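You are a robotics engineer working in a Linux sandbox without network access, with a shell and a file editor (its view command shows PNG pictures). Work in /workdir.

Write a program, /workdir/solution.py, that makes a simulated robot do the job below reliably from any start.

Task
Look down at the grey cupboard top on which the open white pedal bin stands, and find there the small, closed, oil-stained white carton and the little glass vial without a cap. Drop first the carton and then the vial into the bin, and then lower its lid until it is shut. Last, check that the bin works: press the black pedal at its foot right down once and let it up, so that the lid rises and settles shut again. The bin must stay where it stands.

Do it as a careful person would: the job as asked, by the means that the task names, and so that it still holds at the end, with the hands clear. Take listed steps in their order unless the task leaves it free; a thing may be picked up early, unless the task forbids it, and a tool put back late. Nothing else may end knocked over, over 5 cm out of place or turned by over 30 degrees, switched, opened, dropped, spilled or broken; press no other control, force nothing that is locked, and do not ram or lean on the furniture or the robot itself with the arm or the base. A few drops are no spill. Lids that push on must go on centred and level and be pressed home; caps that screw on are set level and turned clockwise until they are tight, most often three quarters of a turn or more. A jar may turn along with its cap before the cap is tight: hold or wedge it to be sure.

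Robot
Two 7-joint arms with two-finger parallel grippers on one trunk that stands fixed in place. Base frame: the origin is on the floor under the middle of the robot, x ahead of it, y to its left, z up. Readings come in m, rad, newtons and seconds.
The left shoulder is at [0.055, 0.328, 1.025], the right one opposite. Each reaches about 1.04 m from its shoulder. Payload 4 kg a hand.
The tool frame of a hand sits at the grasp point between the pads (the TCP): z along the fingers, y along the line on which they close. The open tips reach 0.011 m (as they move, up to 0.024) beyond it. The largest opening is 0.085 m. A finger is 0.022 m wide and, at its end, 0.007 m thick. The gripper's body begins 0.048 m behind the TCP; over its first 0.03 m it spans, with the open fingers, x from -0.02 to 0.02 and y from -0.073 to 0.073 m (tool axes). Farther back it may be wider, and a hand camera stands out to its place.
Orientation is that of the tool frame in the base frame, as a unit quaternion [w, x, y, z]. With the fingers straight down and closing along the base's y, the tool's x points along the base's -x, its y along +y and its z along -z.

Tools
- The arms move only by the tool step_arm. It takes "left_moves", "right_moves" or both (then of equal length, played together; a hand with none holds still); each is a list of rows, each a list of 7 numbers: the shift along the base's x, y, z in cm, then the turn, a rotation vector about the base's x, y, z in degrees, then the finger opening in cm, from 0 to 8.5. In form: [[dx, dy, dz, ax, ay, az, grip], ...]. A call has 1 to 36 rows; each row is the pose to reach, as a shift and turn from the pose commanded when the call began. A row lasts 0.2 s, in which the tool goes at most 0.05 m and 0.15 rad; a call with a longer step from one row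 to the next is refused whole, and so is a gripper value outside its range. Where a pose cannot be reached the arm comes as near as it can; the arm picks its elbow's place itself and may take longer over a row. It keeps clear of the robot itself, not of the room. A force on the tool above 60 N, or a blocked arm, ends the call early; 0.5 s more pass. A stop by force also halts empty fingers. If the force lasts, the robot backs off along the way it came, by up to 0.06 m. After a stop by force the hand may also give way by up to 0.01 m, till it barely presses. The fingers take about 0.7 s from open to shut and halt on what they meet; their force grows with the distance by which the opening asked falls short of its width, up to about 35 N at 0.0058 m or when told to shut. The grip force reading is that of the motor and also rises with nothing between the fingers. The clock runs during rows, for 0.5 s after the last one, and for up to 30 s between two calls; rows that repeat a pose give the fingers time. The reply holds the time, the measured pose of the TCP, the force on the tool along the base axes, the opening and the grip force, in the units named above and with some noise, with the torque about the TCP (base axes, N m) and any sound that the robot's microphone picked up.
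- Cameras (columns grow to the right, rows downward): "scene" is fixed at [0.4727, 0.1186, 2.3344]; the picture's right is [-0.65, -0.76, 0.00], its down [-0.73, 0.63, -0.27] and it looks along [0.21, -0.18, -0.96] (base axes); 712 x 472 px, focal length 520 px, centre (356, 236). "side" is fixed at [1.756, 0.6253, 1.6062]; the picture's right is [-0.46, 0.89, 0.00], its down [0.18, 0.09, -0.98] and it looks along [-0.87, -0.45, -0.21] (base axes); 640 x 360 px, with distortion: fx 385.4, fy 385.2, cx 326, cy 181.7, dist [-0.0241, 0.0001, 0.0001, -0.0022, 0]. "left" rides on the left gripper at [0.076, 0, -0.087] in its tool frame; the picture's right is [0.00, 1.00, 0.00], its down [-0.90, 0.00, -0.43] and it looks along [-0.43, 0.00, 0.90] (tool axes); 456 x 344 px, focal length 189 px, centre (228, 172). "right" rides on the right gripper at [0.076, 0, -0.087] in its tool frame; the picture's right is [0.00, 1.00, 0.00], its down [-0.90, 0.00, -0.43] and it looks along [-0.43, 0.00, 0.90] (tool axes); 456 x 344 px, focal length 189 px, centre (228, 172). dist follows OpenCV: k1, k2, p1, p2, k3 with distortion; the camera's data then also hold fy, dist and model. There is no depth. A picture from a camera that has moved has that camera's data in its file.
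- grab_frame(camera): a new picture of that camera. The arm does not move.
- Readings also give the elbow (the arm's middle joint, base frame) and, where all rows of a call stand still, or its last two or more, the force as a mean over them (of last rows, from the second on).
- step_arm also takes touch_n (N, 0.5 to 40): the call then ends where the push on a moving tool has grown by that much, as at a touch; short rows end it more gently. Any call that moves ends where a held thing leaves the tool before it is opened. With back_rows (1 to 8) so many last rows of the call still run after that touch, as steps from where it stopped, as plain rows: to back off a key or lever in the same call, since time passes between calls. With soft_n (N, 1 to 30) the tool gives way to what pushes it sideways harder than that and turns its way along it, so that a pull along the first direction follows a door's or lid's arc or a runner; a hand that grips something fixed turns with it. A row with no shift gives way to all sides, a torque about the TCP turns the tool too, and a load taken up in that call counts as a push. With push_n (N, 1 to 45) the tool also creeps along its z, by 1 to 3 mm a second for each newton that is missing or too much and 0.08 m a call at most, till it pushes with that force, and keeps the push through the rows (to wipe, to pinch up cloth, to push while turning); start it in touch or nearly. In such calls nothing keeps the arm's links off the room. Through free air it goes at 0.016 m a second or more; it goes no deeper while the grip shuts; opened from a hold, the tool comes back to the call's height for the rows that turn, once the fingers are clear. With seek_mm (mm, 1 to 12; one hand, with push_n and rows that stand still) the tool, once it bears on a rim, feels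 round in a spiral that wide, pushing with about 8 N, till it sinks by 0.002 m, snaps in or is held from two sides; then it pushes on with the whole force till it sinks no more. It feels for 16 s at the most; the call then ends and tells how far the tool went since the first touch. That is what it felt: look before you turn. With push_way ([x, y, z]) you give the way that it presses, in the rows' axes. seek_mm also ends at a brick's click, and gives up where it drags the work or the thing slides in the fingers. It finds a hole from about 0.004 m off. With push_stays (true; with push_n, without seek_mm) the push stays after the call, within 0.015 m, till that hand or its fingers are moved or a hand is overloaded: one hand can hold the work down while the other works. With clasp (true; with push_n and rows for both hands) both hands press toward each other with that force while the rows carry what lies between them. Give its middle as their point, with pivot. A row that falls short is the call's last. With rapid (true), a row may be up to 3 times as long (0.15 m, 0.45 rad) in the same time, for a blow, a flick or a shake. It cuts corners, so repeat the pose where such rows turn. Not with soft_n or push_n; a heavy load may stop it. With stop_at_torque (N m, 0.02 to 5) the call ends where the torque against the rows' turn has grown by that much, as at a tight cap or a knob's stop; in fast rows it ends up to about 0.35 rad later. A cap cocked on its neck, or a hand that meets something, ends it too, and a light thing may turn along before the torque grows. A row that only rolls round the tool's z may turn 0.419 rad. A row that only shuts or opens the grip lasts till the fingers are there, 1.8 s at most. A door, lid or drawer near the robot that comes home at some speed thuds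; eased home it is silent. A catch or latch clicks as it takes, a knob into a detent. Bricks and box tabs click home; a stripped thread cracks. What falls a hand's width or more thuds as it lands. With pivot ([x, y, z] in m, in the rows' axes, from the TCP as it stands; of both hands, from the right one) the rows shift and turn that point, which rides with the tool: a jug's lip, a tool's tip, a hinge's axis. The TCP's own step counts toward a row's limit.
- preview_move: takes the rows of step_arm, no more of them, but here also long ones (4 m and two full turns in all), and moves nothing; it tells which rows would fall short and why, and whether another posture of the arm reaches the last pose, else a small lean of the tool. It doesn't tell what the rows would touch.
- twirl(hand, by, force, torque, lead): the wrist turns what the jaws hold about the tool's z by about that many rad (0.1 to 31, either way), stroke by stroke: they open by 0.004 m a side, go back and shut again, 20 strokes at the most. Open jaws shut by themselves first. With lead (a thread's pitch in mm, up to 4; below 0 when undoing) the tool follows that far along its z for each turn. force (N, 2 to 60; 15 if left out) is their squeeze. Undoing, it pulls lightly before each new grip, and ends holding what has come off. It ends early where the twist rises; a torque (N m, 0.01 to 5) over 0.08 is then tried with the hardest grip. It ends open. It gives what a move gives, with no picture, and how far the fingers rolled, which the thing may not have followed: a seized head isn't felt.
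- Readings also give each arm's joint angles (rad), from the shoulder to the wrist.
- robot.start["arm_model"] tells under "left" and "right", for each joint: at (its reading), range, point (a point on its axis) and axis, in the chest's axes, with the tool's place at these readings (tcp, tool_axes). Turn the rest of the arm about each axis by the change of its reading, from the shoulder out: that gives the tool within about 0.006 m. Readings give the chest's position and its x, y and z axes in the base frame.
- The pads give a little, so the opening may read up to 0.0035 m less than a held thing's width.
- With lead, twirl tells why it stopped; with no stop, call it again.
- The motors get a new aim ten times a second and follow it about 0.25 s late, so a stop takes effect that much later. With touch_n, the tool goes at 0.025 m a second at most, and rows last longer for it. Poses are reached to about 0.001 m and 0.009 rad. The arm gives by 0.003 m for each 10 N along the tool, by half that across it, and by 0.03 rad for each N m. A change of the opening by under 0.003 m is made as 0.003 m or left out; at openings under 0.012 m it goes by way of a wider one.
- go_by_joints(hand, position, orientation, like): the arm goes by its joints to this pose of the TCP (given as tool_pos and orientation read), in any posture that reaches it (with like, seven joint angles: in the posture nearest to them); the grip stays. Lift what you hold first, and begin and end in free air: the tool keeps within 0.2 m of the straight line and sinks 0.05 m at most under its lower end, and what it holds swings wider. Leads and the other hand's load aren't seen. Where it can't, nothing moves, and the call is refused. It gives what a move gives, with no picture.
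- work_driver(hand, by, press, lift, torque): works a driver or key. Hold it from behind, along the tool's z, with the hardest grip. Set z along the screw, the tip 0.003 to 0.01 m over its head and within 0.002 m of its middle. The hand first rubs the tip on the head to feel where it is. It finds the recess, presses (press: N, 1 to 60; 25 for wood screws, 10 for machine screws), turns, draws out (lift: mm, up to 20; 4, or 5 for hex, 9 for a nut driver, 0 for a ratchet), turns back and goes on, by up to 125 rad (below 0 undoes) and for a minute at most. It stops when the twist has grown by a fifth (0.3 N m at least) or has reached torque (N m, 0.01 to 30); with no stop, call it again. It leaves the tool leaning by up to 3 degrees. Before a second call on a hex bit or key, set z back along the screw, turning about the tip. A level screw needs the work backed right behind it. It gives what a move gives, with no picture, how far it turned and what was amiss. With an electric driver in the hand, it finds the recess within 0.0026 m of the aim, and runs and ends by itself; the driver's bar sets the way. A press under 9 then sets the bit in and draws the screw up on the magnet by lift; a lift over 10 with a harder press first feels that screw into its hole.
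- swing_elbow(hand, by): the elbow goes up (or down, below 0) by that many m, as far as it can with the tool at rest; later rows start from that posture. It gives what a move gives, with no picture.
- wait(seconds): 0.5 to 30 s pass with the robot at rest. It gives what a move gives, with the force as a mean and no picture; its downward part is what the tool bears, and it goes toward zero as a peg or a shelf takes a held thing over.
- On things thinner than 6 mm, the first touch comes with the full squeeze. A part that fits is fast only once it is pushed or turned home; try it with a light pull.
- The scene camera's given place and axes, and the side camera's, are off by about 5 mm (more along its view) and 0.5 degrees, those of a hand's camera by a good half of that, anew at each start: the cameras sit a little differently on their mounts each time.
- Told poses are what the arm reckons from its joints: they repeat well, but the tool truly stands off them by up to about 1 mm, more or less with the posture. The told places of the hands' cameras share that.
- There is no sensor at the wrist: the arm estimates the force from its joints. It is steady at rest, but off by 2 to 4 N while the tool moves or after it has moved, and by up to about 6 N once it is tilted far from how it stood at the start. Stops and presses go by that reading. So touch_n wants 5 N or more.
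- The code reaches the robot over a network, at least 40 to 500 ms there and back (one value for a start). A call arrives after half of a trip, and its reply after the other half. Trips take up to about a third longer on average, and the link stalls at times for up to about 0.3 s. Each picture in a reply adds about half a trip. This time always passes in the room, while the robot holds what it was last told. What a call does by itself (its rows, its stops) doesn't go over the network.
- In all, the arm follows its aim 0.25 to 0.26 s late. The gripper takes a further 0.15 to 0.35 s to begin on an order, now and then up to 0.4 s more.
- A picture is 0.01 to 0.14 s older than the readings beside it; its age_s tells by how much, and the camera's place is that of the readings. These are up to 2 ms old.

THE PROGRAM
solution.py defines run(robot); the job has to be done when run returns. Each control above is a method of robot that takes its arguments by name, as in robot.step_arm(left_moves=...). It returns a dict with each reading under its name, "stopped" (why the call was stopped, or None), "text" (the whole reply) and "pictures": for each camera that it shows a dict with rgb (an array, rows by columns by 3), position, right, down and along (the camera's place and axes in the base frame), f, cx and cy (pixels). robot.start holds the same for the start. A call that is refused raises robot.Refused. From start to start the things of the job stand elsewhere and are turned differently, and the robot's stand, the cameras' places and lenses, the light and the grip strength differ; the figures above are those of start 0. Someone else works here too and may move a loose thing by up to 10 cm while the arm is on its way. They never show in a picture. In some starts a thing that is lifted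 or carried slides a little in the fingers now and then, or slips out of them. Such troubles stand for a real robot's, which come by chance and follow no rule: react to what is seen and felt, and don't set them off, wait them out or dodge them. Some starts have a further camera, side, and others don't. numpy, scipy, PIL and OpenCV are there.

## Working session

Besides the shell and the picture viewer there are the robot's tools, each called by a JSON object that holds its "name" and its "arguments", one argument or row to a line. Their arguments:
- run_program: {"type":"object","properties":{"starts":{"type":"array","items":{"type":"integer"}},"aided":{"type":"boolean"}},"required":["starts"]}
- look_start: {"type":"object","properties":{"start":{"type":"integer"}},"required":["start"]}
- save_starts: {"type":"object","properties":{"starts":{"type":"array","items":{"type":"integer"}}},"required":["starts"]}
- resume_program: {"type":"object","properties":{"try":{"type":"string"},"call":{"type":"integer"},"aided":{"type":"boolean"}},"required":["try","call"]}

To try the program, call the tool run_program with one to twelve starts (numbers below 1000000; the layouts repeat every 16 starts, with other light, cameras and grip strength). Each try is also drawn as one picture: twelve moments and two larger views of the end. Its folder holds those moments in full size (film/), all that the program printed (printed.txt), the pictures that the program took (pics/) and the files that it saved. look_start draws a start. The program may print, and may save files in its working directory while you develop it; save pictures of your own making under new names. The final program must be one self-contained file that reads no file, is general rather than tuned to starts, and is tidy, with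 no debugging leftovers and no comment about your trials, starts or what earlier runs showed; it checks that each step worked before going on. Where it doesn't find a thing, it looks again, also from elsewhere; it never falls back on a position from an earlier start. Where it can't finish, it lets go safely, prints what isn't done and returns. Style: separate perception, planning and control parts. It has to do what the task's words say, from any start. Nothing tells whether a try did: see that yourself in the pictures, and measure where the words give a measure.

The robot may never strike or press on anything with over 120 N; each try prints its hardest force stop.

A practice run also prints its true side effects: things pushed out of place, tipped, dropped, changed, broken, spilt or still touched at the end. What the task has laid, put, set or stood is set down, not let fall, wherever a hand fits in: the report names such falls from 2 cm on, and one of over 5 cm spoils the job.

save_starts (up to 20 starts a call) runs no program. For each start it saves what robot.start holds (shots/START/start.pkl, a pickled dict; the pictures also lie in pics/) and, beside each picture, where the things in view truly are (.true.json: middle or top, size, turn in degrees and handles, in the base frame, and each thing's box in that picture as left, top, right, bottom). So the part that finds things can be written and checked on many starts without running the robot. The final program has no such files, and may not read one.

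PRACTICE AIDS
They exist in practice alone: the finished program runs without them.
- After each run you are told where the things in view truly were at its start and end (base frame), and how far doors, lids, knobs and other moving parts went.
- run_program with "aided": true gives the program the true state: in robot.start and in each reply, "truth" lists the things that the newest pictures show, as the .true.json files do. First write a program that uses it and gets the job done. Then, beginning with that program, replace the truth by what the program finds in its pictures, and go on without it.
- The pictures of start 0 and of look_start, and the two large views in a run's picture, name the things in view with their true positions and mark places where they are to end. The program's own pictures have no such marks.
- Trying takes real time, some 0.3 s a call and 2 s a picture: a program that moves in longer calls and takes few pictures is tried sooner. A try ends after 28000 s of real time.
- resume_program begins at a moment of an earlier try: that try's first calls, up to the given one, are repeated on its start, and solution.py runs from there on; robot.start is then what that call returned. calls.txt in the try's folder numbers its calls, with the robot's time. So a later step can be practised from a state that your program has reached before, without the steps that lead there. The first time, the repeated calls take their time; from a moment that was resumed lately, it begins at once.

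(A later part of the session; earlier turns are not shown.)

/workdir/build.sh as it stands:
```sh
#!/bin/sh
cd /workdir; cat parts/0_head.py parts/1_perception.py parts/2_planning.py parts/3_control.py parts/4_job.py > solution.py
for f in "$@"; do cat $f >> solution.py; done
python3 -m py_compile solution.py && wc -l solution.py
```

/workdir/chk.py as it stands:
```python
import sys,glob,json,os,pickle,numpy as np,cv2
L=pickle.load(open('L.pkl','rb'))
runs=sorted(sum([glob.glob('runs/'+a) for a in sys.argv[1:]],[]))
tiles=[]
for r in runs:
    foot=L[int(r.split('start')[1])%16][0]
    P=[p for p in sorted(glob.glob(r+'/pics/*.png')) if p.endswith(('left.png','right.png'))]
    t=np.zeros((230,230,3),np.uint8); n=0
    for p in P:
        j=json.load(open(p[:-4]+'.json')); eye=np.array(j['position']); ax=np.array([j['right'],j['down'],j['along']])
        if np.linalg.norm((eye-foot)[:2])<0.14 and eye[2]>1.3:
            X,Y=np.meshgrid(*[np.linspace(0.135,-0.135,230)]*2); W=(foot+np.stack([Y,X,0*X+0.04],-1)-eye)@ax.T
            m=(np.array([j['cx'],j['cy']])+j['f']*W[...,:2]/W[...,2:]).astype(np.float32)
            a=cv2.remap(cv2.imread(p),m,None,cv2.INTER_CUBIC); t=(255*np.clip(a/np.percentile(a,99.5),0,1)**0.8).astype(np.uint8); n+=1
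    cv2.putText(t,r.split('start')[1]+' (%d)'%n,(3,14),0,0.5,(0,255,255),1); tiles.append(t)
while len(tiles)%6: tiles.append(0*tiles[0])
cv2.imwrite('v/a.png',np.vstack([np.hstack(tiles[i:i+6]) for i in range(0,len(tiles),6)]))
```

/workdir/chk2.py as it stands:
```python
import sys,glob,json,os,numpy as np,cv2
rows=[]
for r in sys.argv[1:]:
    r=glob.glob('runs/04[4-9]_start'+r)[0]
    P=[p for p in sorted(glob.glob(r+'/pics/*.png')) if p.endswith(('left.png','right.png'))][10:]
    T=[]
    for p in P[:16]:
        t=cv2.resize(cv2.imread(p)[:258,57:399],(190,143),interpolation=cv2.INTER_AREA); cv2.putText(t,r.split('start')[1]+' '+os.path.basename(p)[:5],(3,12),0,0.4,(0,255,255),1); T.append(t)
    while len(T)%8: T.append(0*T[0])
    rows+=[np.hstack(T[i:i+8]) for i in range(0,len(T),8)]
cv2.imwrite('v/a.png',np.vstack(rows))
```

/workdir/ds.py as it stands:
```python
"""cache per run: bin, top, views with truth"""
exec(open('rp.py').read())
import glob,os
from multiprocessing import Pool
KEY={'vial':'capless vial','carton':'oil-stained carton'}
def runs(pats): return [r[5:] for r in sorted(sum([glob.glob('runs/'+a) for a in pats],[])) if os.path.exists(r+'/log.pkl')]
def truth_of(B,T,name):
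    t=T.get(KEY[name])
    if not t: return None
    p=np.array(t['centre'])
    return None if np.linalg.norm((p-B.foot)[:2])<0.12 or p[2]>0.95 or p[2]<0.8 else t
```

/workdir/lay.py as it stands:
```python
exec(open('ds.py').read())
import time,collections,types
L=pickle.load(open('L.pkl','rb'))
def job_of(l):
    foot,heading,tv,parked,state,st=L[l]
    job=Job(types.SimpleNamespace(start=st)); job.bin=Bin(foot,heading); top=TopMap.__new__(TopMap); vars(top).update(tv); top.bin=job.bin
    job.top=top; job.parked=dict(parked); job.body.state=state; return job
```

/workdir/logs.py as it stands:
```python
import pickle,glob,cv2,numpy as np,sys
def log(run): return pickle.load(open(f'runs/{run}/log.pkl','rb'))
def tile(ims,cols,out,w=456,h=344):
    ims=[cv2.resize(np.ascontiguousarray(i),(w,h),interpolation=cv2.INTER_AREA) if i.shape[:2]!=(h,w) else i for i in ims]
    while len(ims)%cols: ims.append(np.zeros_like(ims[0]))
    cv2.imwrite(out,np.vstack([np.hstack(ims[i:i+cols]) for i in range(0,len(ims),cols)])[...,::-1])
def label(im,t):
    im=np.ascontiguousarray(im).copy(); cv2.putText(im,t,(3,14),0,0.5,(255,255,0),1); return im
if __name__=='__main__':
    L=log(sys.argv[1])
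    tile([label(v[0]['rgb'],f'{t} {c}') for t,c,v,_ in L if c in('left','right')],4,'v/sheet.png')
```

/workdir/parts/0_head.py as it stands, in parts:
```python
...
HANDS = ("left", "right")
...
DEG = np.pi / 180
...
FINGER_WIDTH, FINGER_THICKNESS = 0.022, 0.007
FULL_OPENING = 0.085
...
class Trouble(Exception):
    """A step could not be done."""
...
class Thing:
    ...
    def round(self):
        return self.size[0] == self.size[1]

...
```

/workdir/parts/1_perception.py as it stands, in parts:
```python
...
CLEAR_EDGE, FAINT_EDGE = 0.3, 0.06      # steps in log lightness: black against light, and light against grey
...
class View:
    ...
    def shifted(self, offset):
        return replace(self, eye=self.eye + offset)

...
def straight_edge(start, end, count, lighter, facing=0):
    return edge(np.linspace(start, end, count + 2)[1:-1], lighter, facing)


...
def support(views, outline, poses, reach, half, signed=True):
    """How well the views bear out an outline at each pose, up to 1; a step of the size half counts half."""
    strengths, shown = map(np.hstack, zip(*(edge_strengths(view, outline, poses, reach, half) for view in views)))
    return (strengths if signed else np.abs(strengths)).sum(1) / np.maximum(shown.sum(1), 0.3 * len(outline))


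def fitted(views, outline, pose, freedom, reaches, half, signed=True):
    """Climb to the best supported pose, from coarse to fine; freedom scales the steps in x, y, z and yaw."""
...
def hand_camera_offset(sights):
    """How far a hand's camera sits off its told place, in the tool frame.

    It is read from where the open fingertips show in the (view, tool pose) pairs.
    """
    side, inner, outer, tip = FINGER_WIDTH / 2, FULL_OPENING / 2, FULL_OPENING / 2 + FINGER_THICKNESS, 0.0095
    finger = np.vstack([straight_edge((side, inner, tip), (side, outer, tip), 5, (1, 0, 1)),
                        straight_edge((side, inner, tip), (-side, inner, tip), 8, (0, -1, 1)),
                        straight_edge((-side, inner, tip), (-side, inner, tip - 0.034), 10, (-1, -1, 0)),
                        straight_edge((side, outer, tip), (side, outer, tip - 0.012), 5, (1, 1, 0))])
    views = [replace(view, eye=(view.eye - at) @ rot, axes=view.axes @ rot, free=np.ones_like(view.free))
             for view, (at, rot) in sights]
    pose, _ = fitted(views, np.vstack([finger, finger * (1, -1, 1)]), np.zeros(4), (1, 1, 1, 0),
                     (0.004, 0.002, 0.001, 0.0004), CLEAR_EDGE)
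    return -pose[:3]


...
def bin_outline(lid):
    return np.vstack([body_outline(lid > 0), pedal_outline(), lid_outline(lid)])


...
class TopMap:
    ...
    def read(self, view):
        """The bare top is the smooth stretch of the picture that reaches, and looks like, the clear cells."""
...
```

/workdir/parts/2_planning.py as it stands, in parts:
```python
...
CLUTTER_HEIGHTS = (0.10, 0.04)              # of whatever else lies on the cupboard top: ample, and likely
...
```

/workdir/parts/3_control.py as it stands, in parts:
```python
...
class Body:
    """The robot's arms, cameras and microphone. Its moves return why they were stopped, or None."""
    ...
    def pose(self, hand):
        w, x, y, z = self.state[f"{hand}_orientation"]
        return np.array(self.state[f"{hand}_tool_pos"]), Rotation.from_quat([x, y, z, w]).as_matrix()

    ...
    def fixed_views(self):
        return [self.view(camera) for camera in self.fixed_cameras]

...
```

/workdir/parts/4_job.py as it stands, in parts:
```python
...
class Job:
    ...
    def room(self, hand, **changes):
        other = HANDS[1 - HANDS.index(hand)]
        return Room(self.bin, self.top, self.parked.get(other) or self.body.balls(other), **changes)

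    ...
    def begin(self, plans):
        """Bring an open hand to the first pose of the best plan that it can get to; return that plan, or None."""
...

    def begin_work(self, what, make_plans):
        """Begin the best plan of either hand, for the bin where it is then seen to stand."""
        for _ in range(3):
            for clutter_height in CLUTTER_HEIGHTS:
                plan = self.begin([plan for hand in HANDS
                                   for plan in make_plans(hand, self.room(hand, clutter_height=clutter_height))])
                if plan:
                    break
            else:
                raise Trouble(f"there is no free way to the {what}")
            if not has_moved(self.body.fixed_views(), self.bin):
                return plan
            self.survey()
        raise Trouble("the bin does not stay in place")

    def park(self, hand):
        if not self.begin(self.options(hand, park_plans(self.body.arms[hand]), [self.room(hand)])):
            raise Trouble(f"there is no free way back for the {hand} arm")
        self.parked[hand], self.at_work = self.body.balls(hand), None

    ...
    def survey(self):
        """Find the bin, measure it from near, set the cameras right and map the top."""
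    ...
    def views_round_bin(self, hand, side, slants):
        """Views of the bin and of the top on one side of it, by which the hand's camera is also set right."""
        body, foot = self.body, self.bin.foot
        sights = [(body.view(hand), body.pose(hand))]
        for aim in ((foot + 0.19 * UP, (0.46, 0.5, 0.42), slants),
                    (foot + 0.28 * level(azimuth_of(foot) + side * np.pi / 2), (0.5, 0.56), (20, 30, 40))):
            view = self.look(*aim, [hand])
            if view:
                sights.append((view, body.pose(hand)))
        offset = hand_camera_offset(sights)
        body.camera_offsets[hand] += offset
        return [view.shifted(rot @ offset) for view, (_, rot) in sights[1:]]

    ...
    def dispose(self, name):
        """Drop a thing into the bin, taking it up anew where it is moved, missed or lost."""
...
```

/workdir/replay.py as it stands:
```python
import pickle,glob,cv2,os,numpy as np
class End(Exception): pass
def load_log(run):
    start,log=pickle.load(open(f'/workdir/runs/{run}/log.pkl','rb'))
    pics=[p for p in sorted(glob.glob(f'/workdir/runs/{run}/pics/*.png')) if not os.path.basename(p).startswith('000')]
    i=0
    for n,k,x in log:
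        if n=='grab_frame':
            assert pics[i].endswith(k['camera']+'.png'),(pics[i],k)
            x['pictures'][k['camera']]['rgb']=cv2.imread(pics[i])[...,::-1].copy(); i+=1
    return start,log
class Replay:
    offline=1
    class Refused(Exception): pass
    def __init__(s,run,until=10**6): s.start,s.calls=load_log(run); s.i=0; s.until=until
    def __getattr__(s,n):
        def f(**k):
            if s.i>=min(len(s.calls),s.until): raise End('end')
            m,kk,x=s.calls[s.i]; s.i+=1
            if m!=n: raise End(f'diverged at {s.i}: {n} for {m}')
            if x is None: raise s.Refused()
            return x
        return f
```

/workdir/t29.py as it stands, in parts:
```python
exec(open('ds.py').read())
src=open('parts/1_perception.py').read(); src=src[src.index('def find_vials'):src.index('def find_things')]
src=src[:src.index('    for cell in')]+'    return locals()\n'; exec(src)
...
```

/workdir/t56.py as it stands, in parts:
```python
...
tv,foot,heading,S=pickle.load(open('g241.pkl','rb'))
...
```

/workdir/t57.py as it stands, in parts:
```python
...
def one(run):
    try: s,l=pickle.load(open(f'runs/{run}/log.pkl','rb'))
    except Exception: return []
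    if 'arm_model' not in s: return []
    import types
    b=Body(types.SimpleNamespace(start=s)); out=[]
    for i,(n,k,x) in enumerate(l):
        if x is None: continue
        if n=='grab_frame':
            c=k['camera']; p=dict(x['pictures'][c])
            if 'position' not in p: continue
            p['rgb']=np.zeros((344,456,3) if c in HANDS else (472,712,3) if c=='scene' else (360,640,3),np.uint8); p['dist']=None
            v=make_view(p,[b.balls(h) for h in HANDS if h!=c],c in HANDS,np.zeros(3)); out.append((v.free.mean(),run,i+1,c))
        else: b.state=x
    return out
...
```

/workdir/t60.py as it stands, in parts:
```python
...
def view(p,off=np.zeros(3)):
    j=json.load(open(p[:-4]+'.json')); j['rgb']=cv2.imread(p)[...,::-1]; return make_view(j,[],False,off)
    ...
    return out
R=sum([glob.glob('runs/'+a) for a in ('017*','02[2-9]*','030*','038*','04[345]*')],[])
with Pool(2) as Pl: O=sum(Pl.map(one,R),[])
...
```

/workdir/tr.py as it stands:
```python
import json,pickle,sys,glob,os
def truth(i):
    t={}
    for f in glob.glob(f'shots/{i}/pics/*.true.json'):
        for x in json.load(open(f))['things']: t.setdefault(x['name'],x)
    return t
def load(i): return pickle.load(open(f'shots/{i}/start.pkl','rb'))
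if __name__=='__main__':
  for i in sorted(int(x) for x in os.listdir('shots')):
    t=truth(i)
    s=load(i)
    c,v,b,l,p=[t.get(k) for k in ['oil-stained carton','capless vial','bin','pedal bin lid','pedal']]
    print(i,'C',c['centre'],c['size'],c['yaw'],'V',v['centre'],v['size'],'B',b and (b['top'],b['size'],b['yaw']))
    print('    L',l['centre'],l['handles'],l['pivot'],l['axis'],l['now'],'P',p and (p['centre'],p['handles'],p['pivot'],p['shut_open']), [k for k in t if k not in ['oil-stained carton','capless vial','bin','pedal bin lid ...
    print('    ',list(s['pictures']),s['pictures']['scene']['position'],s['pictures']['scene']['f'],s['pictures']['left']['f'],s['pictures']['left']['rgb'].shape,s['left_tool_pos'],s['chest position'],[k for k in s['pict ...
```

```bash
cd /workdir; python3 - <<'E'
p='parts/4_job.py'; s=open(p).read()
old=s[s.index('    def begin_work('):s.index('    def park(')]
new='''    def begin_work(self, what, make_plans):
        """Begin the best plan of either hand; where the bin then seems to have moved, measure it and plan anew."""
        confirmed = False
        for _ in range(3):
            for clutter_height in CLUTTER_HEIGHTS:
                plan = self.begin([plan for hand in HANDS
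                                   for plan in make_plans(hand, self.room(hand, clutter_height=clutter_height))])
                if plan:
                    break
            else:
                raise Trouble(f"there is no free way to the {what}")
            if confirmed or not has_moved(self.body.fixed_views(), self.bin):
                return plan
            before = self.bin.foot
            self.survey()
            confirmed = np.linalg.norm(self.bin.foot - before) < 0.01
        raise Trouble("the bin does not stay in place")

'''
open(p,'w').write(s.replace(old,new))
E
cat > alarm.py <<'E'

def has_moved(views,bin_): return True
E
./build.sh tail.py alarm.py
```

```text
1675 solution.py
```

{"name": "run_program", "arguments": {
  "starts": [311,107],
  "aided": true
}}

```text
start 311: the program ran to its end; ended at 536 s after 226 calls; force stops 0; side effects: none; picture: runs/046_start311/film.png
truly, at the start (base frame, m): oil-stained carton middle [0.628, 0.34, 0.88], turned -120.0 degrees; capless vial middle [0.636, -0.135, 0.877], turned 71.0 degrees; pedal bin lid middle [0.759, -0.025, 1.334], turned to 94.0 degrees (shut 0.0, open 94.0); pedal middle [0.548, 0.186, 0.899], turned to -0.0 degrees (shut 0.0, open 6.0); carton lid middle [0.628, 0.34, 0.902], turned to -0.0 degrees (shut 0.0, open 165.0); pedal bin middle [0.654, 0.08, 1.032], turned -135.0 degrees
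truly, at the end (base frame, m): pedal bin lid middle [0.653, 0.081, 1.223], turned to -0.0 degrees (shut 0.0, open 94.0); pedal middle [0.548, 0.186, 0.899], turned to -0.0 degrees (shut 0.0, open 6.0); spray bottle trigger middle [0.52, -0.828, 1.045], turned to -0.0 degrees (shut 0.0, open 20.0)
truly, parts that move: pedal bin lid turns from 0 (shut) to 94 (open) degrees: 94 at the start, -0 to 94 on the way, -0 at the end; pedal turns from 0 (shut) to 6 (open) degrees: -0 at the start, -0 to 6.5 on the way, -0 at the end; carton lid turns from 0 (shut) to 165 (open) degrees: -0 at the start, -0 to -0 on the way, 0 at the end; spray bottle trigger turns from 0 (shut) to 20 (open) degrees: -0 at the start, -0 to -0 on the way, -0 at the end; sample box lid turns from 0 (shut) to 115 (open) degrees: -0 at the start, -0 to -0 on the way, -0 at the end
bin 0.655 0.080 0.859 134.4; #29 carton 0.629 0.342 150 0.83(6); bin 0.660 0.081 0.868 135.4; #56 c l 3.8 o74 t12 l0; near 0.85 0.82 ; grip 14N; [73 thud] #84 vial 0.642 -0.133 0 0.75(6); bin 0.656 0.079 0.863 134.0; #112 v r 2.3 o52 t12 l0; near 0.86 0.77 ; grip 26N; [123 thud] unseen; bin 0.658 0.081 0.867 135.2; #163 l r 0.3; bin 0.658 0.081 0.863 134.9; #206 p l 1.7; [209 click] [218 thud] The job is done.

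start 107: the program ran to its end; ended at 793 s after 322 calls; force stops 0; side effects: none; picture: runs/046_start107/film.png
truly, at the start (base frame, m): oil-stained carton middle [0.877, -0.13, 0.88], turned 27.0 degrees; capless vial middle [0.506, -0.472, 0.877], turned 175.0 degrees; pedal bin lid middle [0.703, -0.526, 1.334], turned to 94.0 degrees (shut 0.0, open 94.0); pedal middle [0.703, -0.228, 0.899], turned to -0.0 degrees (shut 0.0, open 6.0); pedal bin middle [0.703, -0.378, 1.032], turned 180.0 degrees
truly, at the end (base frame, m): pedal bin lid middle [0.703, -0.377, 1.223], turned to -0.0 degrees (shut 0.0, open 94.0); pedal middle [0.703, -0.228, 0.899], turned to -0.0 degrees (shut 0.0, open 6.0)
truly, parts that move: pedal bin lid turns from 0 (shut) to 94 (open) degrees: 94 at the start, -0 to 94 on the way, -0 at the end; pedal turns from 0 (shut) to 6 (open) degrees: -0 at the start, -0 to 6.5 on the way, -0 at the end; carton lid turns from 0 (shut) to 165 (open) degrees: -0 at the start, -0 to 1.8 on the way, -0 at the end
bin 0.705 -0.379 0.861 89.0; #30 carton 0.876 -0.128 116 0.81(6); bin 0.704 -0.378 0.861 89.6; #62 c r 5.6 o0 t42 l0; near 0.75 0.85 ; [68 row 9 (right hand): the force on the tool changed ] DRAG180 30N; #78 carton 0.733 -0.129 115 0.75(3); bin 0.704 -0.377 0.860 90.5; #107 c r 6.1 o0 t27 l0; near 0.77 0.80 ; [113 row 8 (right hand): the force on the tool changed ] DRAG-158 27N; #120 carton 0.669 -0.152 146 0.69(2); bin 0.704 -0.377 0.861 90.2; #151 c r 4.8 o56 t24 l0; near 0.78 0.78 ; grip 19N; [168 thud] #177 vial 0.505 -0.470 0 0.77(6); bin 0.704 -0.381 0.866 89.6; #205 v r 0.9 o52 t12 l0; near 0.81 0.81 ; grip 37N; [216 thud] bin 0.704 -0.378 0.860 89.8; #249 l r 0.2; bin 0.704 -0.377 0.860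 89.6; #296 p r 2.0; [299 click] [308 thud] The job is done.
```

```bash
cd /workdir; cat > t61.py <<'E'
exec(open('rp.py').read())
def has_moved(views,bin_): return True
_h=hand_camera_offset
def hand_camera_offset(s):
    r=_h(s); print('  off',len(s),np.round(1000*r,1),[np.round(1000*_h([x]),1) for x in s]); return r
_fb=fit_bin
def fit_bin(views,guess,finest):
    r=_fb(views,guess,finest)
    if finest<0.002: print(' fit',len(views),guess.foot,'->',r[0].foot,round(r[1],3), 'truth score',support(views,bin_outline(guess.lid),np.array([[0.654,0.08,0.86,135*DEG]]),0.001,CLEAR_EDGE), np.round([v.eye for v in views],2).tolist())
    return r
R=Replay('046_start311'); job=Job(R)
try:
    job.survey(); job.dispose('carton'); job.dispose('vial')
except End as e: print(e)
E
time python3 t61.py
```

```text
  off 3 [-0.5 -2.   1.1] [array([ 0.8, -2.4,  1.6]), array([-0.2, -2. ,  1.9]), array([ 4.6, -3.8, -4.1])]
  off 3 [-0.  -1.   0.5] [array([ 0.6, -1. , -0.4]), array([-0. , -0.6,  0.8]), array([-0.8, -1.2, -0.7])]
 fit 4 [0.66  0.064 0.864] -> [0.655 0.08  0.859] 0.494 truth score [0.479] [[0.34, 0.2, 1.35], [0.46, 0.34, 1.33], [0.47, -0.24, 1.35], [0.52, -0.24, 1.33]]
  off 3 [ 7.7  0.6 -0.1] [array([ 4.2,  2.6, -1.4]), array([ 4.2,  2.8, -4.3]), array([4.7, 1.9, 1.4])]
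  off 3 [ 6.7 -0.4 -1.4] [array([ 3.6,  1.8, -5.3]), array([ 4. , -2.4, -5.4]), array([-1.2, -0.4, -1.3])]
 fit 4 [0.656 0.08  0.852] -> [0.66  0.081 0.868] 0.534 truth score [0.046] [[0.33, 0.22, 1.34], [0.46, 0.35, 1.33], [0.37, -0.12, 1.34], [0.53, -0.23, 1.33]]
  off 3 [-3.4  1.7 -2. ] [array([-3. ,  2. , -3.4]), array([-3.4,  1.7, -2. ]), array([-3. ,  1.7, -2. ])]
  off 3 [-7.9 -0.   0.2] [array([-2.4,  2. , -4.4]), array([-2.6, -2.4, -4.2]), array([-2.8, -2. , -4.2])]
 fit 4 [0.66  0.08  0.867] -> [0.656 0.079 0.863] 0.495 truth score [0.252] [[0.34, 0.21, 1.36], [0.46, 0.35, 1.34], [0.37, -0.12, 1.35], [0.53, -0.23, 1.34]]
real	1m41.550s
user	1m53.961s
sys	0m8.135s
```

```bash
cd /workdir; cat > t62.py <<'E'
exec(open('lay.py').read())
import re
from tr import truth
E_=[]
for r in sorted(glob.glob('runs/0*')):
    try: m=re.match(r'bin (\S+) (\S+) (\S+) (\S+);',open(r+'/printed.txt').read())
    except Exception: continue
    if not m: continue
    n=int(r.split('start')[1]); T=truth(n%16)
    b=T.get('pedal bin') or T.get('bin top')
    if b: E_.append((r[5:],*np.round(1000*(np.array([float(m.group(i)) for i in (1,2,3)])-[*b['centre'][:2],0.86]))))
a=np.array([e[1:] for e in E_]); print(len(a),a.mean(0),a.std(0)); print([(e[0],*map(int,e[1:])) for e in sorted(E_,key=lambda e:-np.linalg.norm(e[1:]))[:8]])
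E
python3 t62.py; cat > t63.py <<'E'
exec(open('ds.py').read())
side, inner, outer, tip = FINGER_WIDTH / 2, FULL_OPENING / 2, FULL_OPENING / 2 + FINGER_THICKNESS, 0.0095
finger = np.vstack([straight_edge((side, inner, tip), (side, outer, tip), 5, (1, 0, 1)),
                    straight_edge((side, inner, tip), (-side, inner, tip), 8, (0, -1, 1)),
                    straight_edge((-side, inner, tip), (-side, inner, tip - 0.034), 10, (-1, -1, 0)),
                    straight_edge((side, outer, tip), (side, outer, tip - 0.012), 5, (1, 1, 0))])
OUT=np.vstack([finger, finger * (1, -1, 1)])
def sights_of(run):
    R=Replay(run); b=Body(R); S={'left':[],'right':[]}
    for i,(m,k,x) in enumerate(R.calls[:40]):
        if x is None: continue
        if m=='grab_frame':
            c=k['camera']
            if i>5 and c=='scene': break
            if c in HANDS and i>3:
                R.i=i; v=b.view(c); at,rot=b.pose(c); S[c].append(replace(v, eye=(v.eye - at) @ rot, axes=v.axes @ rot, free=np.ones_like(v.free)))
        else: b.state=x
    return S
def one(run):
    out=[]
    try: S=sights_of(run)
    except Exception as e: return []
    for h in HANDS:
        if not S[h]: continue
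        row=[]
        for reaches in ((0.004,0.002,0.001,0.0004),(0.002,0.001,0.0004)):
            rs=[fitted(S[h],OUT,np.array([*s,0.]),(1,1,1,0),reaches,CLEAR_EDGE) for s in ([0,0,0],[.002,0,0],[-.002,0,0],[0,.002,0],[0,-.002,0],[0,0,.002],[0,0,-.002])]
            row.append((np.array([r[0][:3] for r in rs]),np.array([r[1] for r in rs])))
        out.append((run,h,row))
    return out
with Pool(2) as P: O=sum(P.map(one,runs(['02[2-9]*','030*','038*','04[36]*'])),[])
pickle.dump(O,open('hc.pkl','wb'))
for j in (0,1):
    best=lambda row:np.vstack([row[0][0],row[1][0]])[np.hstack([row[0][1],row[1][1]]).argmax()]
    d=np.array([np.linalg.norm(row[j][0]-best(row),axis=1) for _,_,row in O])*1000
    print(j,len(O),'from zero',np.percentile(d[:,0],[50,90,99,100]),'any',np.percentile(d,[50,90,99,100]))
B=np.array([best(row) for _,_,row in O])*1000; print(B.mean(0),B.std(0),np.abs(B).max(0))
for r,h,row in O:
    if r=='046_start311': print(h,np.round(1000*row[0][0],1).tolist(),row[0][1],np.round(1000*row[1][0],1).tolist(),row[1][1])
E
time python3 t63.py
```

```text
58 [ 1.293 -0.552 -0.017] [1.175 0.894 1.058]
[('014_start33', 4, -2, 1), ('016_start49', 4, 0, 0), ('022_start85', 3, -1, -2), ('019_start75', 2, -2, -2), ('027_start118', 2, -2, -2), ('018_start75', 3, -1, -1), ('022_start91', 3, -1, 1), ('025_start123', 3, 0, -1)]
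0 122 from zero [0.126 0.408 1.131 1.462] any [0.089 0.322 1.161 6.744]
1 122 from zero [0.126 0.412 1.405 6.301] any [ 0.089  0.322  1.218 15.124]
[ 0.136 -0.121 -0.988] [2.212 1.686 2.939] [7.44 4.04 8.76]
left [[0.5, 2.0, -1.1], [0.6, 2.0, -1.0], [0.5, 2.0, -1.1], [0.5, 2.0, -0.8], [0.5, 2.0, -0.8], [0.5, 2.0, -0.9], [0.5, 2.0, -1.0]] [0.387 0.388 0.387 0.389 0.39  0.387 0.387] [[0.5, 2.0, -1.1], [0.6, 2.0, -1.0], [0.5, 2.0, -1.1], [0.5, 2.0, -0.8], [0.5, 2.0, -0.8], [0.5, 2.0, -0.9], [0.5, 2.0, -1.0]] [0.387 0.388 0.387 0.389 0.39  0.387 0.387]
right [[0.0, 1.0, -0.5], [-0.0, 1.0, -0.4], [-0.2, 1.0, -0.2], [-0.2, 1.0, -0.2], [-0.2, 1.0, -0.2], [-0.2, 1.0, -0.2], [-0.2, 1.0, -0.2]] [0.438 0.438 0.439 0.436 0.438 0.439 0.438] [[0.0, 1.0, -0.5], [-0.0, 1.0, -0.4], [-0.2, 1.0, -0.2], [-0.2, 1.0, -0.2], [-0.2, 1.0, -0.2], [-0.2, 1.0, -0.2], [-0.2, 1.0, -0.2]] [0.438 0.438 0.439 0.436 0.438 0.439 0.438]
real	0m56.488s
user	1m35.728s
sys	0m12.925s
```

```bash
cd /workdir; python3 - <<'E'
p='parts/1_perception.py'; s=open(p).read()
old='''    pose, _ = fitted(views, np.vstack([finger, finger * (1, -1, 1)]), np.zeros(4), (1, 1, 1, 0),
                     (0.004, 0.002, 0.001, 0.0004), CLEAR_EDGE)
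    return -pose[:3]
'''
new='''    outline, reaches = np.vstack([finger, finger * (1, -1, 1)]), (0.004, 0.002, 0.001, 0.0004)
    fits = [fitted(views, outline, np.zeros(4), (1, 1, 1, 0), reaches[first:], CLEAR_EDGE) for first in range(3)]
    return -max(fits, key=lambda fit: fit[1])[0][:3]
'''
assert old in s
open(p,'w').write(s.replace(old,new))
E
cat > t64.py <<'E'
exec(open('t63.py').read().split('def sights_of')[0])
for run in ('046_start311','046_start107'):
    R=Replay(run); b=Body(R); S={'left':[],'right':[]}
    for i,(m,k,x) in enumerate(R.calls):
        if x is None: continue
        if m=='grab_frame':
            c=k['camera']
            if c in HANDS and b.state[c+'_width']>0.084:
                R.i=i; S[c].append((b.view(c),b.pose(c)))
        else: b.state=x
    for h in HANDS:
        off=np.zeros(3); out=[]
        for j in range(1,len(S[h])-2,3):
            off=off+hand_camera_offset([(v.shifted(rot@off),(at,rot)) for v,(at,rot) in S[h][j:j+3]]); out.append(np.round(1000*off,1).tolist())
        print(run,h,out)
E
python3 t64.py
```

```text
046_start311 left [[-0.5, -2.0, 1.1], [-0.7, -1.1, 1.0], [-1.1, -1.7, 1.0], [-0.5, -1.3, 0.6], [-1.3, -1.3, 1.2], [-1.7, -1.3, 1.3], [-1.1, -1.7, 0.7], [-1.7, -1.3, 1.3]]
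046_start311 right [[0.0, -1.0, 0.5], [-2.4, -1.3, -0.7], [3.5, -3.6, -4.7], [4.1, -3.6, -5.3], [4.0, -4.0, -4.9], [3.7, -3.6, -5.8], [4.1, -3.2, -5.3]]
046_start107 left [[-2.8, 1.6, 2.8], [-3.2, 2.8, 2.8], [-5.8, 2.5, 1.9], [-5.3, 2.5, 2.3], [-5.3, 2.5, 2.4], [-6.0, 2.2, 2.3], [-5.8, 2.5, 1.9], [-5.2, 2.3, 2.4], [-5.5, 2.3, 2.4]]
046_start107 right [[-0.6, 2.0, 4.7], [-1.4, 0.8, 5.3], [-1.6, 0.6, 4.2], [-1.7, 1.1, 4.4], [-2.2, 0.5, 4.3], [-1.8, 0.7, 4.6], [-1.9, 0.7, 4.7], [-2.0, 0.5, 4.2], [-1.8, 0.7, 4.1], [-1.6, 0.7, 4.2], [-0.6, 0.7, 5.0], [-1.7, 1.0, 4.7], [-2.0, 0.7, 4.1], [-2.3, 0.7, 4.8]]
```

```bash
cd /workdir; python3 - <<'E'
p='parts/1_perception.py'; s=open(p).read()
old='''    pose, _ = fitted(views, np.vstack([finger, finger * (1, -1, 1)]), np.zeros(4), (1, 1, 1, 0),
                     (0.004, 0.002, 0.001, 0.0004), CLEAR_EDGE)
    return -pose[:3]
'''
new='''    outline, reaches = np.vstack([finger, finger * (1, -1, 1)]), (0.004, 0.002, 0.001, 0.0004)
    fits = [fitted(views, outline, np.zeros(4), (1, 1, 1, 0), reaches[first:], CLEAR_EDGE) for first in range(3)]
    return -max(fits, key=lambda fit: fit[1])[0][:3]
'''
assert new in s
open(p,'w').write(s.replace(new,old))
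p='parts/4_job.py'; s=open(p).read()
s=s.replace('''by which the hand's camera is also set right."""''','''by which the hand's camera is also set right, once."""''')
s=s.replace("        offset = hand_camera_offset(sights)\n","        offset = np.zeros(3) if body.camera_offsets[hand].any() else hand_camera_offset(sights)\n")
open(p,'w').write(s)
E
./build.sh; awk 'length>120' solution.py; diff solution.py sol_clean_v3.py; cp solution.py sol_clean_v4.py
```

```text
1628 solution.py
1364,1365c1364
<         """Begin the best plan of either hand; where the bin then seems to have moved, measure it and plan anew."""
<         confirmed = False
---
>         """Begin the best plan of either hand, for the bin where it is then seen to stand."""
1374c1373
<             if confirmed or not has_moved(self.body.fixed_views(), self.bin):
---
>             if not has_moved(self.body.fixed_views(), self.bin):
1376d1374
<             before = self.bin.foot
1378d1375
<             confirmed = np.linalg.norm(self.bin.foot - before) < 0.01
1424c1421
<         """Views of the bin and of the top on one side of it, by which the hand's camera is also set right, once."""
---
>         """Views of the bin and of the top on one side of it, by which the hand's camera is also set right."""
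1432c1429
<         offset = np.zeros(3) if body.camera_offsets[hand].any() else hand_camera_offset(sights)
---
>         offset = hand_camera_offset(sights)
```

{"name": "run_program", "arguments": {
  "starts": [512,513,514,515,516,517,518,519,520,521,523,525]
}}

```text
start 512: the program ran to its end; ended at 355 s after 120 calls; force stops 0; side effects: none; picture: runs/047_start512/film.png
truly, at the start (base frame, m): oil-stained carton middle [0.62, 0.297, 0.88], turned 140.0 degrees; bin top [0.692, -0.02, 0.884], turned -135.0 degrees; capless vial middle [0.65, -0.382, 0.877], turned 141.0 degrees; pedal bin lid middle [0.797, -0.125, 1.334], turned to 94.0 degrees (shut 0.0, open 94.0); pedal middle [0.586, 0.086, 0.899], turned to -0.0 degrees (shut 0.0, open 6.0); carton lid middle [0.62, 0.297, 0.902], turned to -0.0 degrees (shut 0.0, open 165.0)
truly, at the end (base frame, m): oil-stained carton middle [0.73, -0.055, 0.904], turned 42.0 degrees; bin top [0.692, -0.02, 0.884], turned -135.0 degrees; pedal bin lid middle [0.692, -0.019, 1.223], turned to -0.0 degrees (shut 0.0, open 94.0); pedal middle [0.586, 0.086, 0.899], turned to -0.0 degrees (shut 0.0, open 6.0)
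truly, parts that move: pedal bin lid turns from 0 (shut) to 94 (open) degrees: 94 at the start, -0 to 94 on the way, -0 at the end; pedal turns from 0 (shut) to 6 (open) degrees: -0 at the start, -0 to 6.5 on the way, -0 at the end; carton lid turns from 0 (shut) to 165 (open) degrees: -0 at the start, -0 to -0 on the way, -0 at the end; sample box lid turns from 0 (shut) to 115 (open) degrees: -0 at the start, -0 to -0 on the way, -0 at the end
The job is done.

start 513: the program ran to its end; ended at 335 s after 130 calls; force stops 0; side effects: none; picture: runs/047_start513/film.png
truly, at the start (base frame, m): oil-stained carton middle [0.606, -0.112, 0.88], turned 74.0 degrees; capless vial middle [0.619, -0.713, 0.877], turned -113.0 degrees; pedal bin lid middle [0.785, -0.465, 1.334], turned to 94.0 degrees (shut 0.0, open 94.0); pedal middle [0.574, -0.254, 0.899], turned to -0.0 degrees (shut 0.0, open 6.0); pedal bin middle [0.68, -0.36, 1.032], turned -135.0 degrees; carton lid middle [0.606, -0.112, 0.902], turned to -0.0 degrees (shut 0.0, open 165.0)
truly, at the end (base frame, m): oil-stained carton middle [0.733, -0.354, 0.904], turned 87.0 degrees; pedal bin lid middle [0.68, -0.359, 1.223], turned to -0.0 degrees (shut 0.0, open 94.0); pedal middle [0.574, -0.254, 0.899], turned to -0.0 degrees (shut 0.0, open 6.0)
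truly, parts that move: pedal bin lid turns from 0 (shut) to 94 (open) degrees: 94 at the start, -0 to 94 on the way, -0 at the end; pedal turns from 0 (shut) to 6 (open) degrees: -0 at the start, -0 to 6.5 on the way, -0 at the end; carton lid turns from 0 (shut) to 165 (open) degrees: -0 at the start, -0 to -0 on the way, -0 at the end; sample box lid turns from 0 (shut) to 115 (open) degrees: -0 at the start, -0 to -0 on the way, -0 at the end
The job is done.

start 514: the program ran to its end; ended at 321 s after 131 calls; force stops 0; side effects: none; picture: runs/047_start514/film.png
truly, at the start (base frame, m): oil-stained carton middle [0.585, 0.474, 0.88], turned 59.0 degrees; capless vial middle [0.595, -0.211, 0.877], turned -83.0 degrees; pedal bin lid middle [0.74, -0.025, 1.334], turned to 94.0 degrees (shut 0.0, open 94.0); pedal middle [0.529, 0.186, 0.899], turned to -0.0 degrees (shut 0.0, open 6.0); carton lid middle [0.585, 0.474, 0.902], turned to -0.0 degrees (shut 0.0, open 165.0); pedal bin middle [0.635, 0.08, 1.032], turned -135.0 degrees
truly, at the end (base frame, m): bin top [0.635, 0.08, 0.884], turned -135.0 degrees; capless vial middle [0.731, 0.078, 0.891], turned 65.0 degrees; pedal bin lid middle [0.635, 0.081, 1.223], turned to -0.0 degrees (shut 0.0, open 94.0); pedal middle [0.529, 0.186, 0.899], turned to -0.0 degrees (shut 0.0, open 6.0); spray bottle trigger middle [0.52, -0.828, 1.045], turned to -0.0 degrees (shut 0.0, open 20.0)
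truly, parts that move: pedal bin lid turns from 0 (shut) to 94 (open) degrees: 94 at the start, -0 to 94 on the way, -0 at the end; pedal turns from 0 (shut) to 6 (open) degrees: -0 at the start, -0 to 6.5 on the way, -0 at the end; carton lid turns from 0 (shut) to 165 (open) degrees: -0 at the start, -0 to -0 on the way, -0 at the end; spray bottle trigger turns from 0 (shut) to 20 (open) degrees: -0 at the start, -0 to -0 on the way, -0 at the end
The job is done.

start 515: the program ran to its end; ended at 397 s after 158 calls; force stops 0; side effects: none; picture: runs/047_start515/film.png
truly, at the start (base frame, m): oil-stained carton middle [0.609, 0.379, 0.88], turned 143.0 degrees; bin top [0.68, -0.076, 0.884], turned -135.0 degrees; capless vial middle [0.664, -0.311, 0.877], turned -65.0 degrees; pedal bin lid middle [0.785, -0.181, 1.334], turned to 94.0 degrees (shut 0.0, open 94.0); pedal middle [0.574, 0.03, 0.899], turned to -0.0 degrees (shut 0.0, open 6.0); carton lid middle [0.609, 0.379, 0.902], turned to -0.0 degrees (shut 0.0, open 165.0); pedal bin middle [0.68, -0.076, 1.032], turned -135.0 degrees
truly, at the end (base frame, m): oil-stained carton middle [0.706, -0.059, 0.904], turned 82.0 degrees; pedal bin lid middle [0.679, -0.075, 1.223], turned to -0.0 degrees (shut 0.0, open 94.0); pedal middle [0.574, 0.03, 0.899], turned to -0.0 degrees (shut 0.0, open 6.0)
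truly, parts that move: pedal bin lid turns from 0 (shut) to 94 (open) degrees: 94 at the start, -0 to 94 on the way, -0 at the end; pedal turns from 0 (shut) to 6 (open) degrees: -0 at the start, -0 to 6.5 on the way, -0 at the end; carton lid turns from 0 (shut) to 165 (open) degrees: -0 at the start, -0 to 0.1 on the way, -0 at the end; rear dust flap turns from 0 (shut) to 150 (open) degrees: -0 at the start, -0 to -0 on the way, -0 at the end; sample box lid turns from 0 (shut) to 115 (open) degrees: -0 at the start, -0 to -0 on the way, -0 at the end
The job is done.

start 516: the program ran to its end; ended at 538 s after 217 calls; force stops 0; side effects: none; picture: runs/047_start516/film.png
truly, at the start (base frame, m): oil-stained carton middle [0.626, 0.443, 0.88], turned 84.0 degrees; bin top [0.68, -0.014, 0.884], turned -135.0 degrees; capless vial middle [0.643, -0.25, 0.877], turned 169.0 degrees; pedal bin lid middle [0.785, -0.119, 1.334], turned to 94.0 degrees (shut 0.0, open 94.0); pedal middle [0.574, 0.092, 0.899], turned to -0.0 degrees (shut 0.0, open 6.0); carton lid middle [0.626, 0.443, 0.902], turned to -0.0 degrees (shut 0.0, open 165.0)
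truly, at the end (base frame, m): oil-stained carton middle [0.731, 0.006, 0.904], turned -86.0 degrees; bin top [0.68, -0.014, 0.884], turned -135.0 degrees; pedal bin lid middle [0.68, -0.013, 1.223], turned to -0.0 degrees (shut 0.0, open 94.0); pedal middle [0.574, 0.092, 0.899], turned to -0.0 degrees (shut 0.0, open 6.0); spray bottle trigger middle [0.42, -0.828, 1.045], turned to -0.0 degrees (shut 0.0, open 20.0)
truly, parts that move: pedal bin lid turns from 0 (shut) to 94 (open) degrees: 94 at the start, -0 to 94 on the way, -0 at the end; pedal turns from 0 (shut) to 6 (open) degrees: -0 at the start, -0 to 6.5 on the way, -0 at the end; carton lid turns from 0 (shut) to 165 (open) degrees: -0 at the start, -0 to 1.5 on the way, -0 at the end; spray bottle trigger turns from 0 (shut) to 20 (open) degrees: -0 at the start, -0 to -0 on the way, -0 at the end; rear dust flap turns from 0 (shut) to 150 (open) degrees: -0 at the start, -0 to -0 on the way, -0 at the end; sample box lid turns from 0 (shut) to 115 (open) degrees: -0 at the start, -0 to -0 on the way, -0 at the end
The job is done.

start 517: the program ran to its end; ended at 382 s after 153 calls; force stops 0; side effects: none; picture: runs/047_start517/film.png
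truly, at the start (base frame, m): oil-stained carton middle [0.557, 0.076, 0.88], turned 53.0 degrees; capless vial middle [0.636, -0.513, 0.877], turned -129.0 degrees; pedal bin lid middle [0.812, -0.253, 1.334], turned to 94.0 degrees (shut 0.0, open 94.0); pedal middle [0.52, -0.191, 0.899], turned to -0.0 degrees (shut 0.0, open 6.0); pedal bin middle [0.667, -0.222, 1.032], turned -102.0 degrees; carton lid middle [0.557, 0.076, 0.902], turned to -0.0 degrees (shut 0.0, open 165.0)
truly, at the end (base frame, m): oil-stained carton middle [0.674, -0.2, 0.903], turned 122.0 degrees; pedal bin lid middle [0.666, -0.222, 1.223], turned to -0.0 degrees (shut 0.0, open 94.0); pedal middle [0.52, -0.191, 0.899], turned to -0.0 degrees (shut 0.0, open 6.0)
truly, parts that move: pedal bin lid turns from 0 (shut) to 94 (open) degrees: 94 at the start, -0 to 94 on the way, -0 at the end; pedal turns from 0 (shut) to 6 (open) degrees: -0 at the start, -0 to 6.5 on the way, -0 at the end; carton lid turns from 0 (shut) to 165 (open) degrees: -0 at the start, -0 to 2.1 on the way, 2 at the end; sample box lid turns from 0 (shut) to 115 (open) degrees: -0 at the start, -0 to -0 on the way, -0 at the end
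The job is done.

start 518: the program ran to its end; ended at 309 s after 126 calls; force stops 0; side effects: none; picture: runs/047_start518/film.png
truly, at the start (base frame, m): oil-stained carton middle [0.615, 0.203, 0.88], turned -148.0 degrees; bin top [0.68, -0.096, 0.884], turned -135.0 degrees; capless vial middle [0.595, -0.368, 0.877], turned 170.0 degrees; pedal bin lid middle [0.785, -0.201, 1.334], turned to 94.0 degrees (shut 0.0, open 94.0); pedal middle [0.574, 0.01, 0.899], turned to -0.0 degrees (shut 0.0, open 6.0); carton lid middle [0.615, 0.203, 0.902], turned to -0.0 degrees (shut 0.0, open 165.0); pedal bin middle [0.68, -0.096, 1.032], turned -135.0 degrees
truly, at the end (base frame, m): capless vial middle [0.663, -0.033, 0.891], turned 164.0 degrees; pedal bin lid middle [0.68, -0.095, 1.223], turned to -0.0 degrees (shut 0.0, open 94.0); pedal middle [0.574, 0.01, 0.899], turned to -0.0 degrees (shut 0.0, open 6.0); spray bottle trigger middle [0.42, -0.878, 1.045], turned to -0.0 degrees (shut 0.0, open 20.0)
truly, parts that move: pedal bin lid turns from 0 (shut) to 94 (open) degrees: 94 at the start, -0 to 94 on the way, -0 at the end; pedal turns from 0 (shut) to 6 (open) degrees: -0 at the start, -0 to 6.5 on the way, -0 at the end; carton lid turns from 0 (shut) to 165 (open) degrees: -0 at the start, -0 to 0.3 on the way, -0 at the end; spray bottle trigger turns from 0 (shut) to 20 (open) degrees: -0 at the start, -0 to -0 on the way, -0 at the end; sample box lid turns from 0 (shut) to 115 (open) degrees: -0 at the start, -0 to -0 on the way, -0 at the end
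The job is done.

start 519: the program ran to its end; ended at 318 s after 128 calls; force stops 0; side effects: none; picture: runs/047_start519/film.png
truly, at the start (base frame, m): oil-stained carton middle [0.628, 0.34, 0.88], turned -120.0 degrees; bin top [0.654, 0.08, 0.884], turned -135.0 degrees; capless vial middle [0.636, -0.135, 0.877], turned 71.0 degrees; pedal bin lid middle [0.759, -0.025, 1.334], turned to 94.0 degrees (shut 0.0, open 94.0); pedal middle [0.548, 0.186, 0.899], turned to -0.0 degrees (shut 0.0, open 6.0); carton lid middle [0.628, 0.34, 0.902], turned to -0.0 degrees (shut 0.0, open 165.0); pedal bin middle [0.654, 0.08, 1.032], turned -135.0 degrees
truly, at the end (base frame, m): bin top [0.654, 0.08, 0.884], turned -135.0 degrees; capless vial middle [0.721, 0.152, 0.891], turned 160.0 degrees; pedal bin lid middle [0.653, 0.081, 1.223], turned to -0.0 degrees (shut 0.0, open 94.0); pedal middle [0.548, 0.186, 0.899], turned to -0.0 degrees (shut 0.0, open 6.0); spray bottle trigger middle [0.52, -0.828, 1.045], turned to -0.0 degrees (shut 0.0, open 20.0)
truly, parts that move: pedal bin lid turns from 0 (shut) to 94 (open) degrees: 94 at the start, -0 to 94 on the way, -0 at the end; pedal turns from 0 (shut) to 6 (open) degrees: -0 at the start, -0 to 6.5 on the way, -0 at the end; carton lid turns from 0 (shut) to 165 (open) degrees: -0 at the start, -0 to -0 on the way, -0 at the end; spray bottle trigger turns from 0 (shut) to 20 (open) degrees: -0 at the start, -0 to -0 on the way, -0 at the end
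The job is done.

start 520: the program ran to its end; ended at 330 s after 123 calls; force stops 0; side effects: none; picture: runs/047_start520/film.png
truly, at the start (base frame, m): oil-stained carton middle [0.613, 0.313, 0.88], turned 113.0 degrees; bin top [0.679, -0.07, 0.884], turned -135.0 degrees; capless vial middle [0.632, -0.391, 0.877], turned -175.0 degrees; pedal bin lid middle [0.784, -0.175, 1.334], turned to 94.0 degrees (shut 0.0, open 94.0); pedal middle [0.573, 0.036, 0.899], turned to -0.0 degrees (shut 0.0, open 6.0); carton lid middle [0.613, 0.313, 0.902], turned to -0.0 degrees (shut 0.0, open 165.0); pedal bin middle [0.679, -0.07, 1.032], turned -135.0 degrees
truly, at the end (base frame, m): oil-stained carton middle [0.707, -0.093, 0.904], turned 56.0 degrees; bin top [0.679, -0.07, 0.884], turned -135.0 degrees; pedal bin lid middle [0.679, -0.069, 1.223], turned to -0.0 degrees (shut 0.0, open 94.0); pedal middle [0.573, 0.036, 0.899], turned to -0.0 degrees (shut 0.0, open 6.0)
truly, parts that move: pedal bin lid turns from 0 (shut) to 94 (open) degrees: 94 at the start, -0 to 94 on the way, -0 at the end; pedal turns from 0 (shut) to 6 (open) degrees: -0 at the start, -0 to 6.5 on the way, -0 at the end; carton lid turns from 0 (shut) to 165 (open) degrees: -0 at the start, -0 to 3.5 on the way, -0 at the end; sample box lid turns from 0 (shut) to 115 (open) degrees: -0 at the start, -0 to -0 on the way, -0 at the end
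The job is done.

start 521: the program ran to its end; ended at 305 s after 121 calls; force stops 0; side effects: none; picture: runs/047_start521/film.png
truly, at the start (base frame, m): oil-stained carton middle [0.579, 0.329, 0.88], turned -20.0 degrees; capless vial middle [0.62, -0.394, 0.877], turned 41.0 degrees; pedal bin lid middle [0.768, -0.125, 1.334], turned to 94.0 degrees (shut 0.0, open 94.0); pedal middle [0.557, 0.086, 0.899], turned to -0.0 degrees (shut 0.0, open 6.0); carton lid middle [0.579, 0.329, 0.902], turned to -0.0 degrees (shut 0.0, open 165.0)
truly, at the end (base frame, m): oil-stained carton middle [0.712, -0.001, 0.904], turned -89.0 degrees; bin top [0.663, -0.02, 0.884], turned -135.0 degrees; pedal bin lid middle [0.663, -0.019, 1.223], turned to -0.0 degrees (shut 0.0, open 94.0); pedal middle [0.557, 0.086, 0.899], turned to -0.0 degrees (shut 0.0, open 6.0)
truly, parts that move: pedal bin lid turns from 0 (shut) to 94 (open) degrees: 94 at the start, -0 to 94 on the way, -0 at the end; pedal turns from 0 (shut) to 6 (open) degrees: -0 at the start, -0 to 6.5 on the way, -0 at the end; carton lid turns from 0 (shut) to 165 (open) degrees: -0 at the start, -0 to 0.1 on the way, -0 at the end; sample box lid turns from 0 (shut) to 115 (open) degrees: -0 at the start, -0 to -0 on the way, -0 at the end
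The job is done.

start 523: the program ran to its end; ended at 407 s after 164 calls; force stops 0; side effects: none; picture: runs/047_start523/film.png
truly, at the start (base frame, m): oil-stained carton middle [0.877, -0.13, 0.88], turned 27.0 degrees; capless vial middle [0.506, -0.472, 0.877], turned 175.0 degrees; pedal bin lid middle [0.703, -0.526, 1.334], turned to 94.0 degrees (shut 0.0, open 94.0); pedal middle [0.703, -0.228, 0.899], turned to -0.0 degrees (shut 0.0, open 6.0); pedal bin middle [0.703, -0.378, 1.032], turned 180.0 degrees
truly, at the end (base frame, m): oil-stained carton middle [0.688, -0.427, 0.903], turned 162.0 degrees; pedal bin lid middle [0.703, -0.377, 1.223], turned to -0.0 degrees (shut 0.0, open 94.0); pedal middle [0.703, -0.228, 0.899], turned to -0.0 degrees (shut 0.0, open 6.0)
truly, parts that move: pedal bin lid turns from 0 (shut) to 94 (open) degrees: 94 at the start, -0 to 94 on the way, -0 at the end; pedal turns from 0 (shut) to 6 (open) degrees: -0 at the start, -0 to 6.5 on the way, -0 at the end; carton lid turns from 0 (shut) to 165 (open) degrees: -0 at the start, -0 to 0.9 on the way, 0.9 at the end; rear dust flap turns from 0 (shut) to 150 (open) degrees: -0 at the start, -0 to -0 on the way, 0 at the end; left supply cupboard door turns from 0 (shut) to 105 (open) degrees: 0 at the start, 0 to 0 on the way, 0 at the end
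The job is done.

start 525: the program ran to its end; ended at 330 s after 124 calls; force stops 0; side effects: none; picture: runs/047_start525/film.png
truly, at the start (base frame, m): oil-stained carton middle [0.661, 0.691, 0.88], turned -97.0 degrees; capless vial middle [0.674, -0.048, 0.877], turned -162.0 degrees; pedal bin lid middle [0.815, 0.175, 1.334], turned to 94.0 degrees (shut 0.0, open 94.0); pedal middle [0.604, 0.386, 0.899], turned to -0.0 degrees (shut 0.0, open 6.0); spray bottle trigger middle [0.52, -0.628, 1.045], turned to -0.0 degrees (shut 0.0, open 20.0); sponge middle [0.52, -0.518, 0.836]; spray bottle middle [0.52, -0.665, 0.955], turned -90.0 degrees
truly, at the end (base frame, m): oil-stained carton middle [0.719, 0.291, 0.904], turned -49.0 degrees; bin top [0.71, 0.28, 0.884], turned -135.0 degrees; capless vial middle [0.795, 0.278, 0.891], turned -85.0 degrees; pedal bin lid middle [0.71, 0.281, 1.223], turned to -0.0 degrees (shut 0.0, open 94.0); pedal middle [0.604, 0.386, 0.899], turned to -0.0 degrees (shut 0.0, open 6.0); spray bottle trigger middle [0.52, -0.628, 1.045], turned to -0.0 degrees (shut 0.0, open 20.0)
truly, parts that move: pedal bin lid turns from 0 (shut) to 94 (open) degrees: 94 at the start, -0 to 94 on the way, -0 at the end; pedal turns from 0 (shut) to 6 (open) degrees: -0 at the start, -0 to 6.5 on the way, -0 at the end; spray bottle trigger turns from 0 (shut) to 20 (open) degrees: -0 at the start, -0 to -0 on the way, -0 at the end; carton lid turns from 0 (shut) to 165 (open) degrees: -0 at the start, -0 to -0 on the way, -0 at the end; sample box lid turns from 0 (shut) to 115 (open) degrees: -0 at the start, -0 to -0 on the way, -0 at the end
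The job is done.
```

```bash
cd /workdir; python3 chk.py '047*'; cp v/a.png v/b.png; for r in runs/047*; do echo -n "${r##*start}:$(ls $r/pics | grep -c 'left.png\|right.png')/$(grep -c wait $r/calls.txt) "; done; sed -i 's/P\[:16\]/P[:24]/; s/(190,143)/(160,120)/' chk2.py; python3 chk2.py 516 515 517; cmp solution.py sol_clean_v4.py
```

```text
512:18/2 513:18/2 514:18/2 515:26/2 516:34/5 517:22/3 518:18/2 519:18/2 520:18/2 521:18/2 523:24/2 525:18/2 
```

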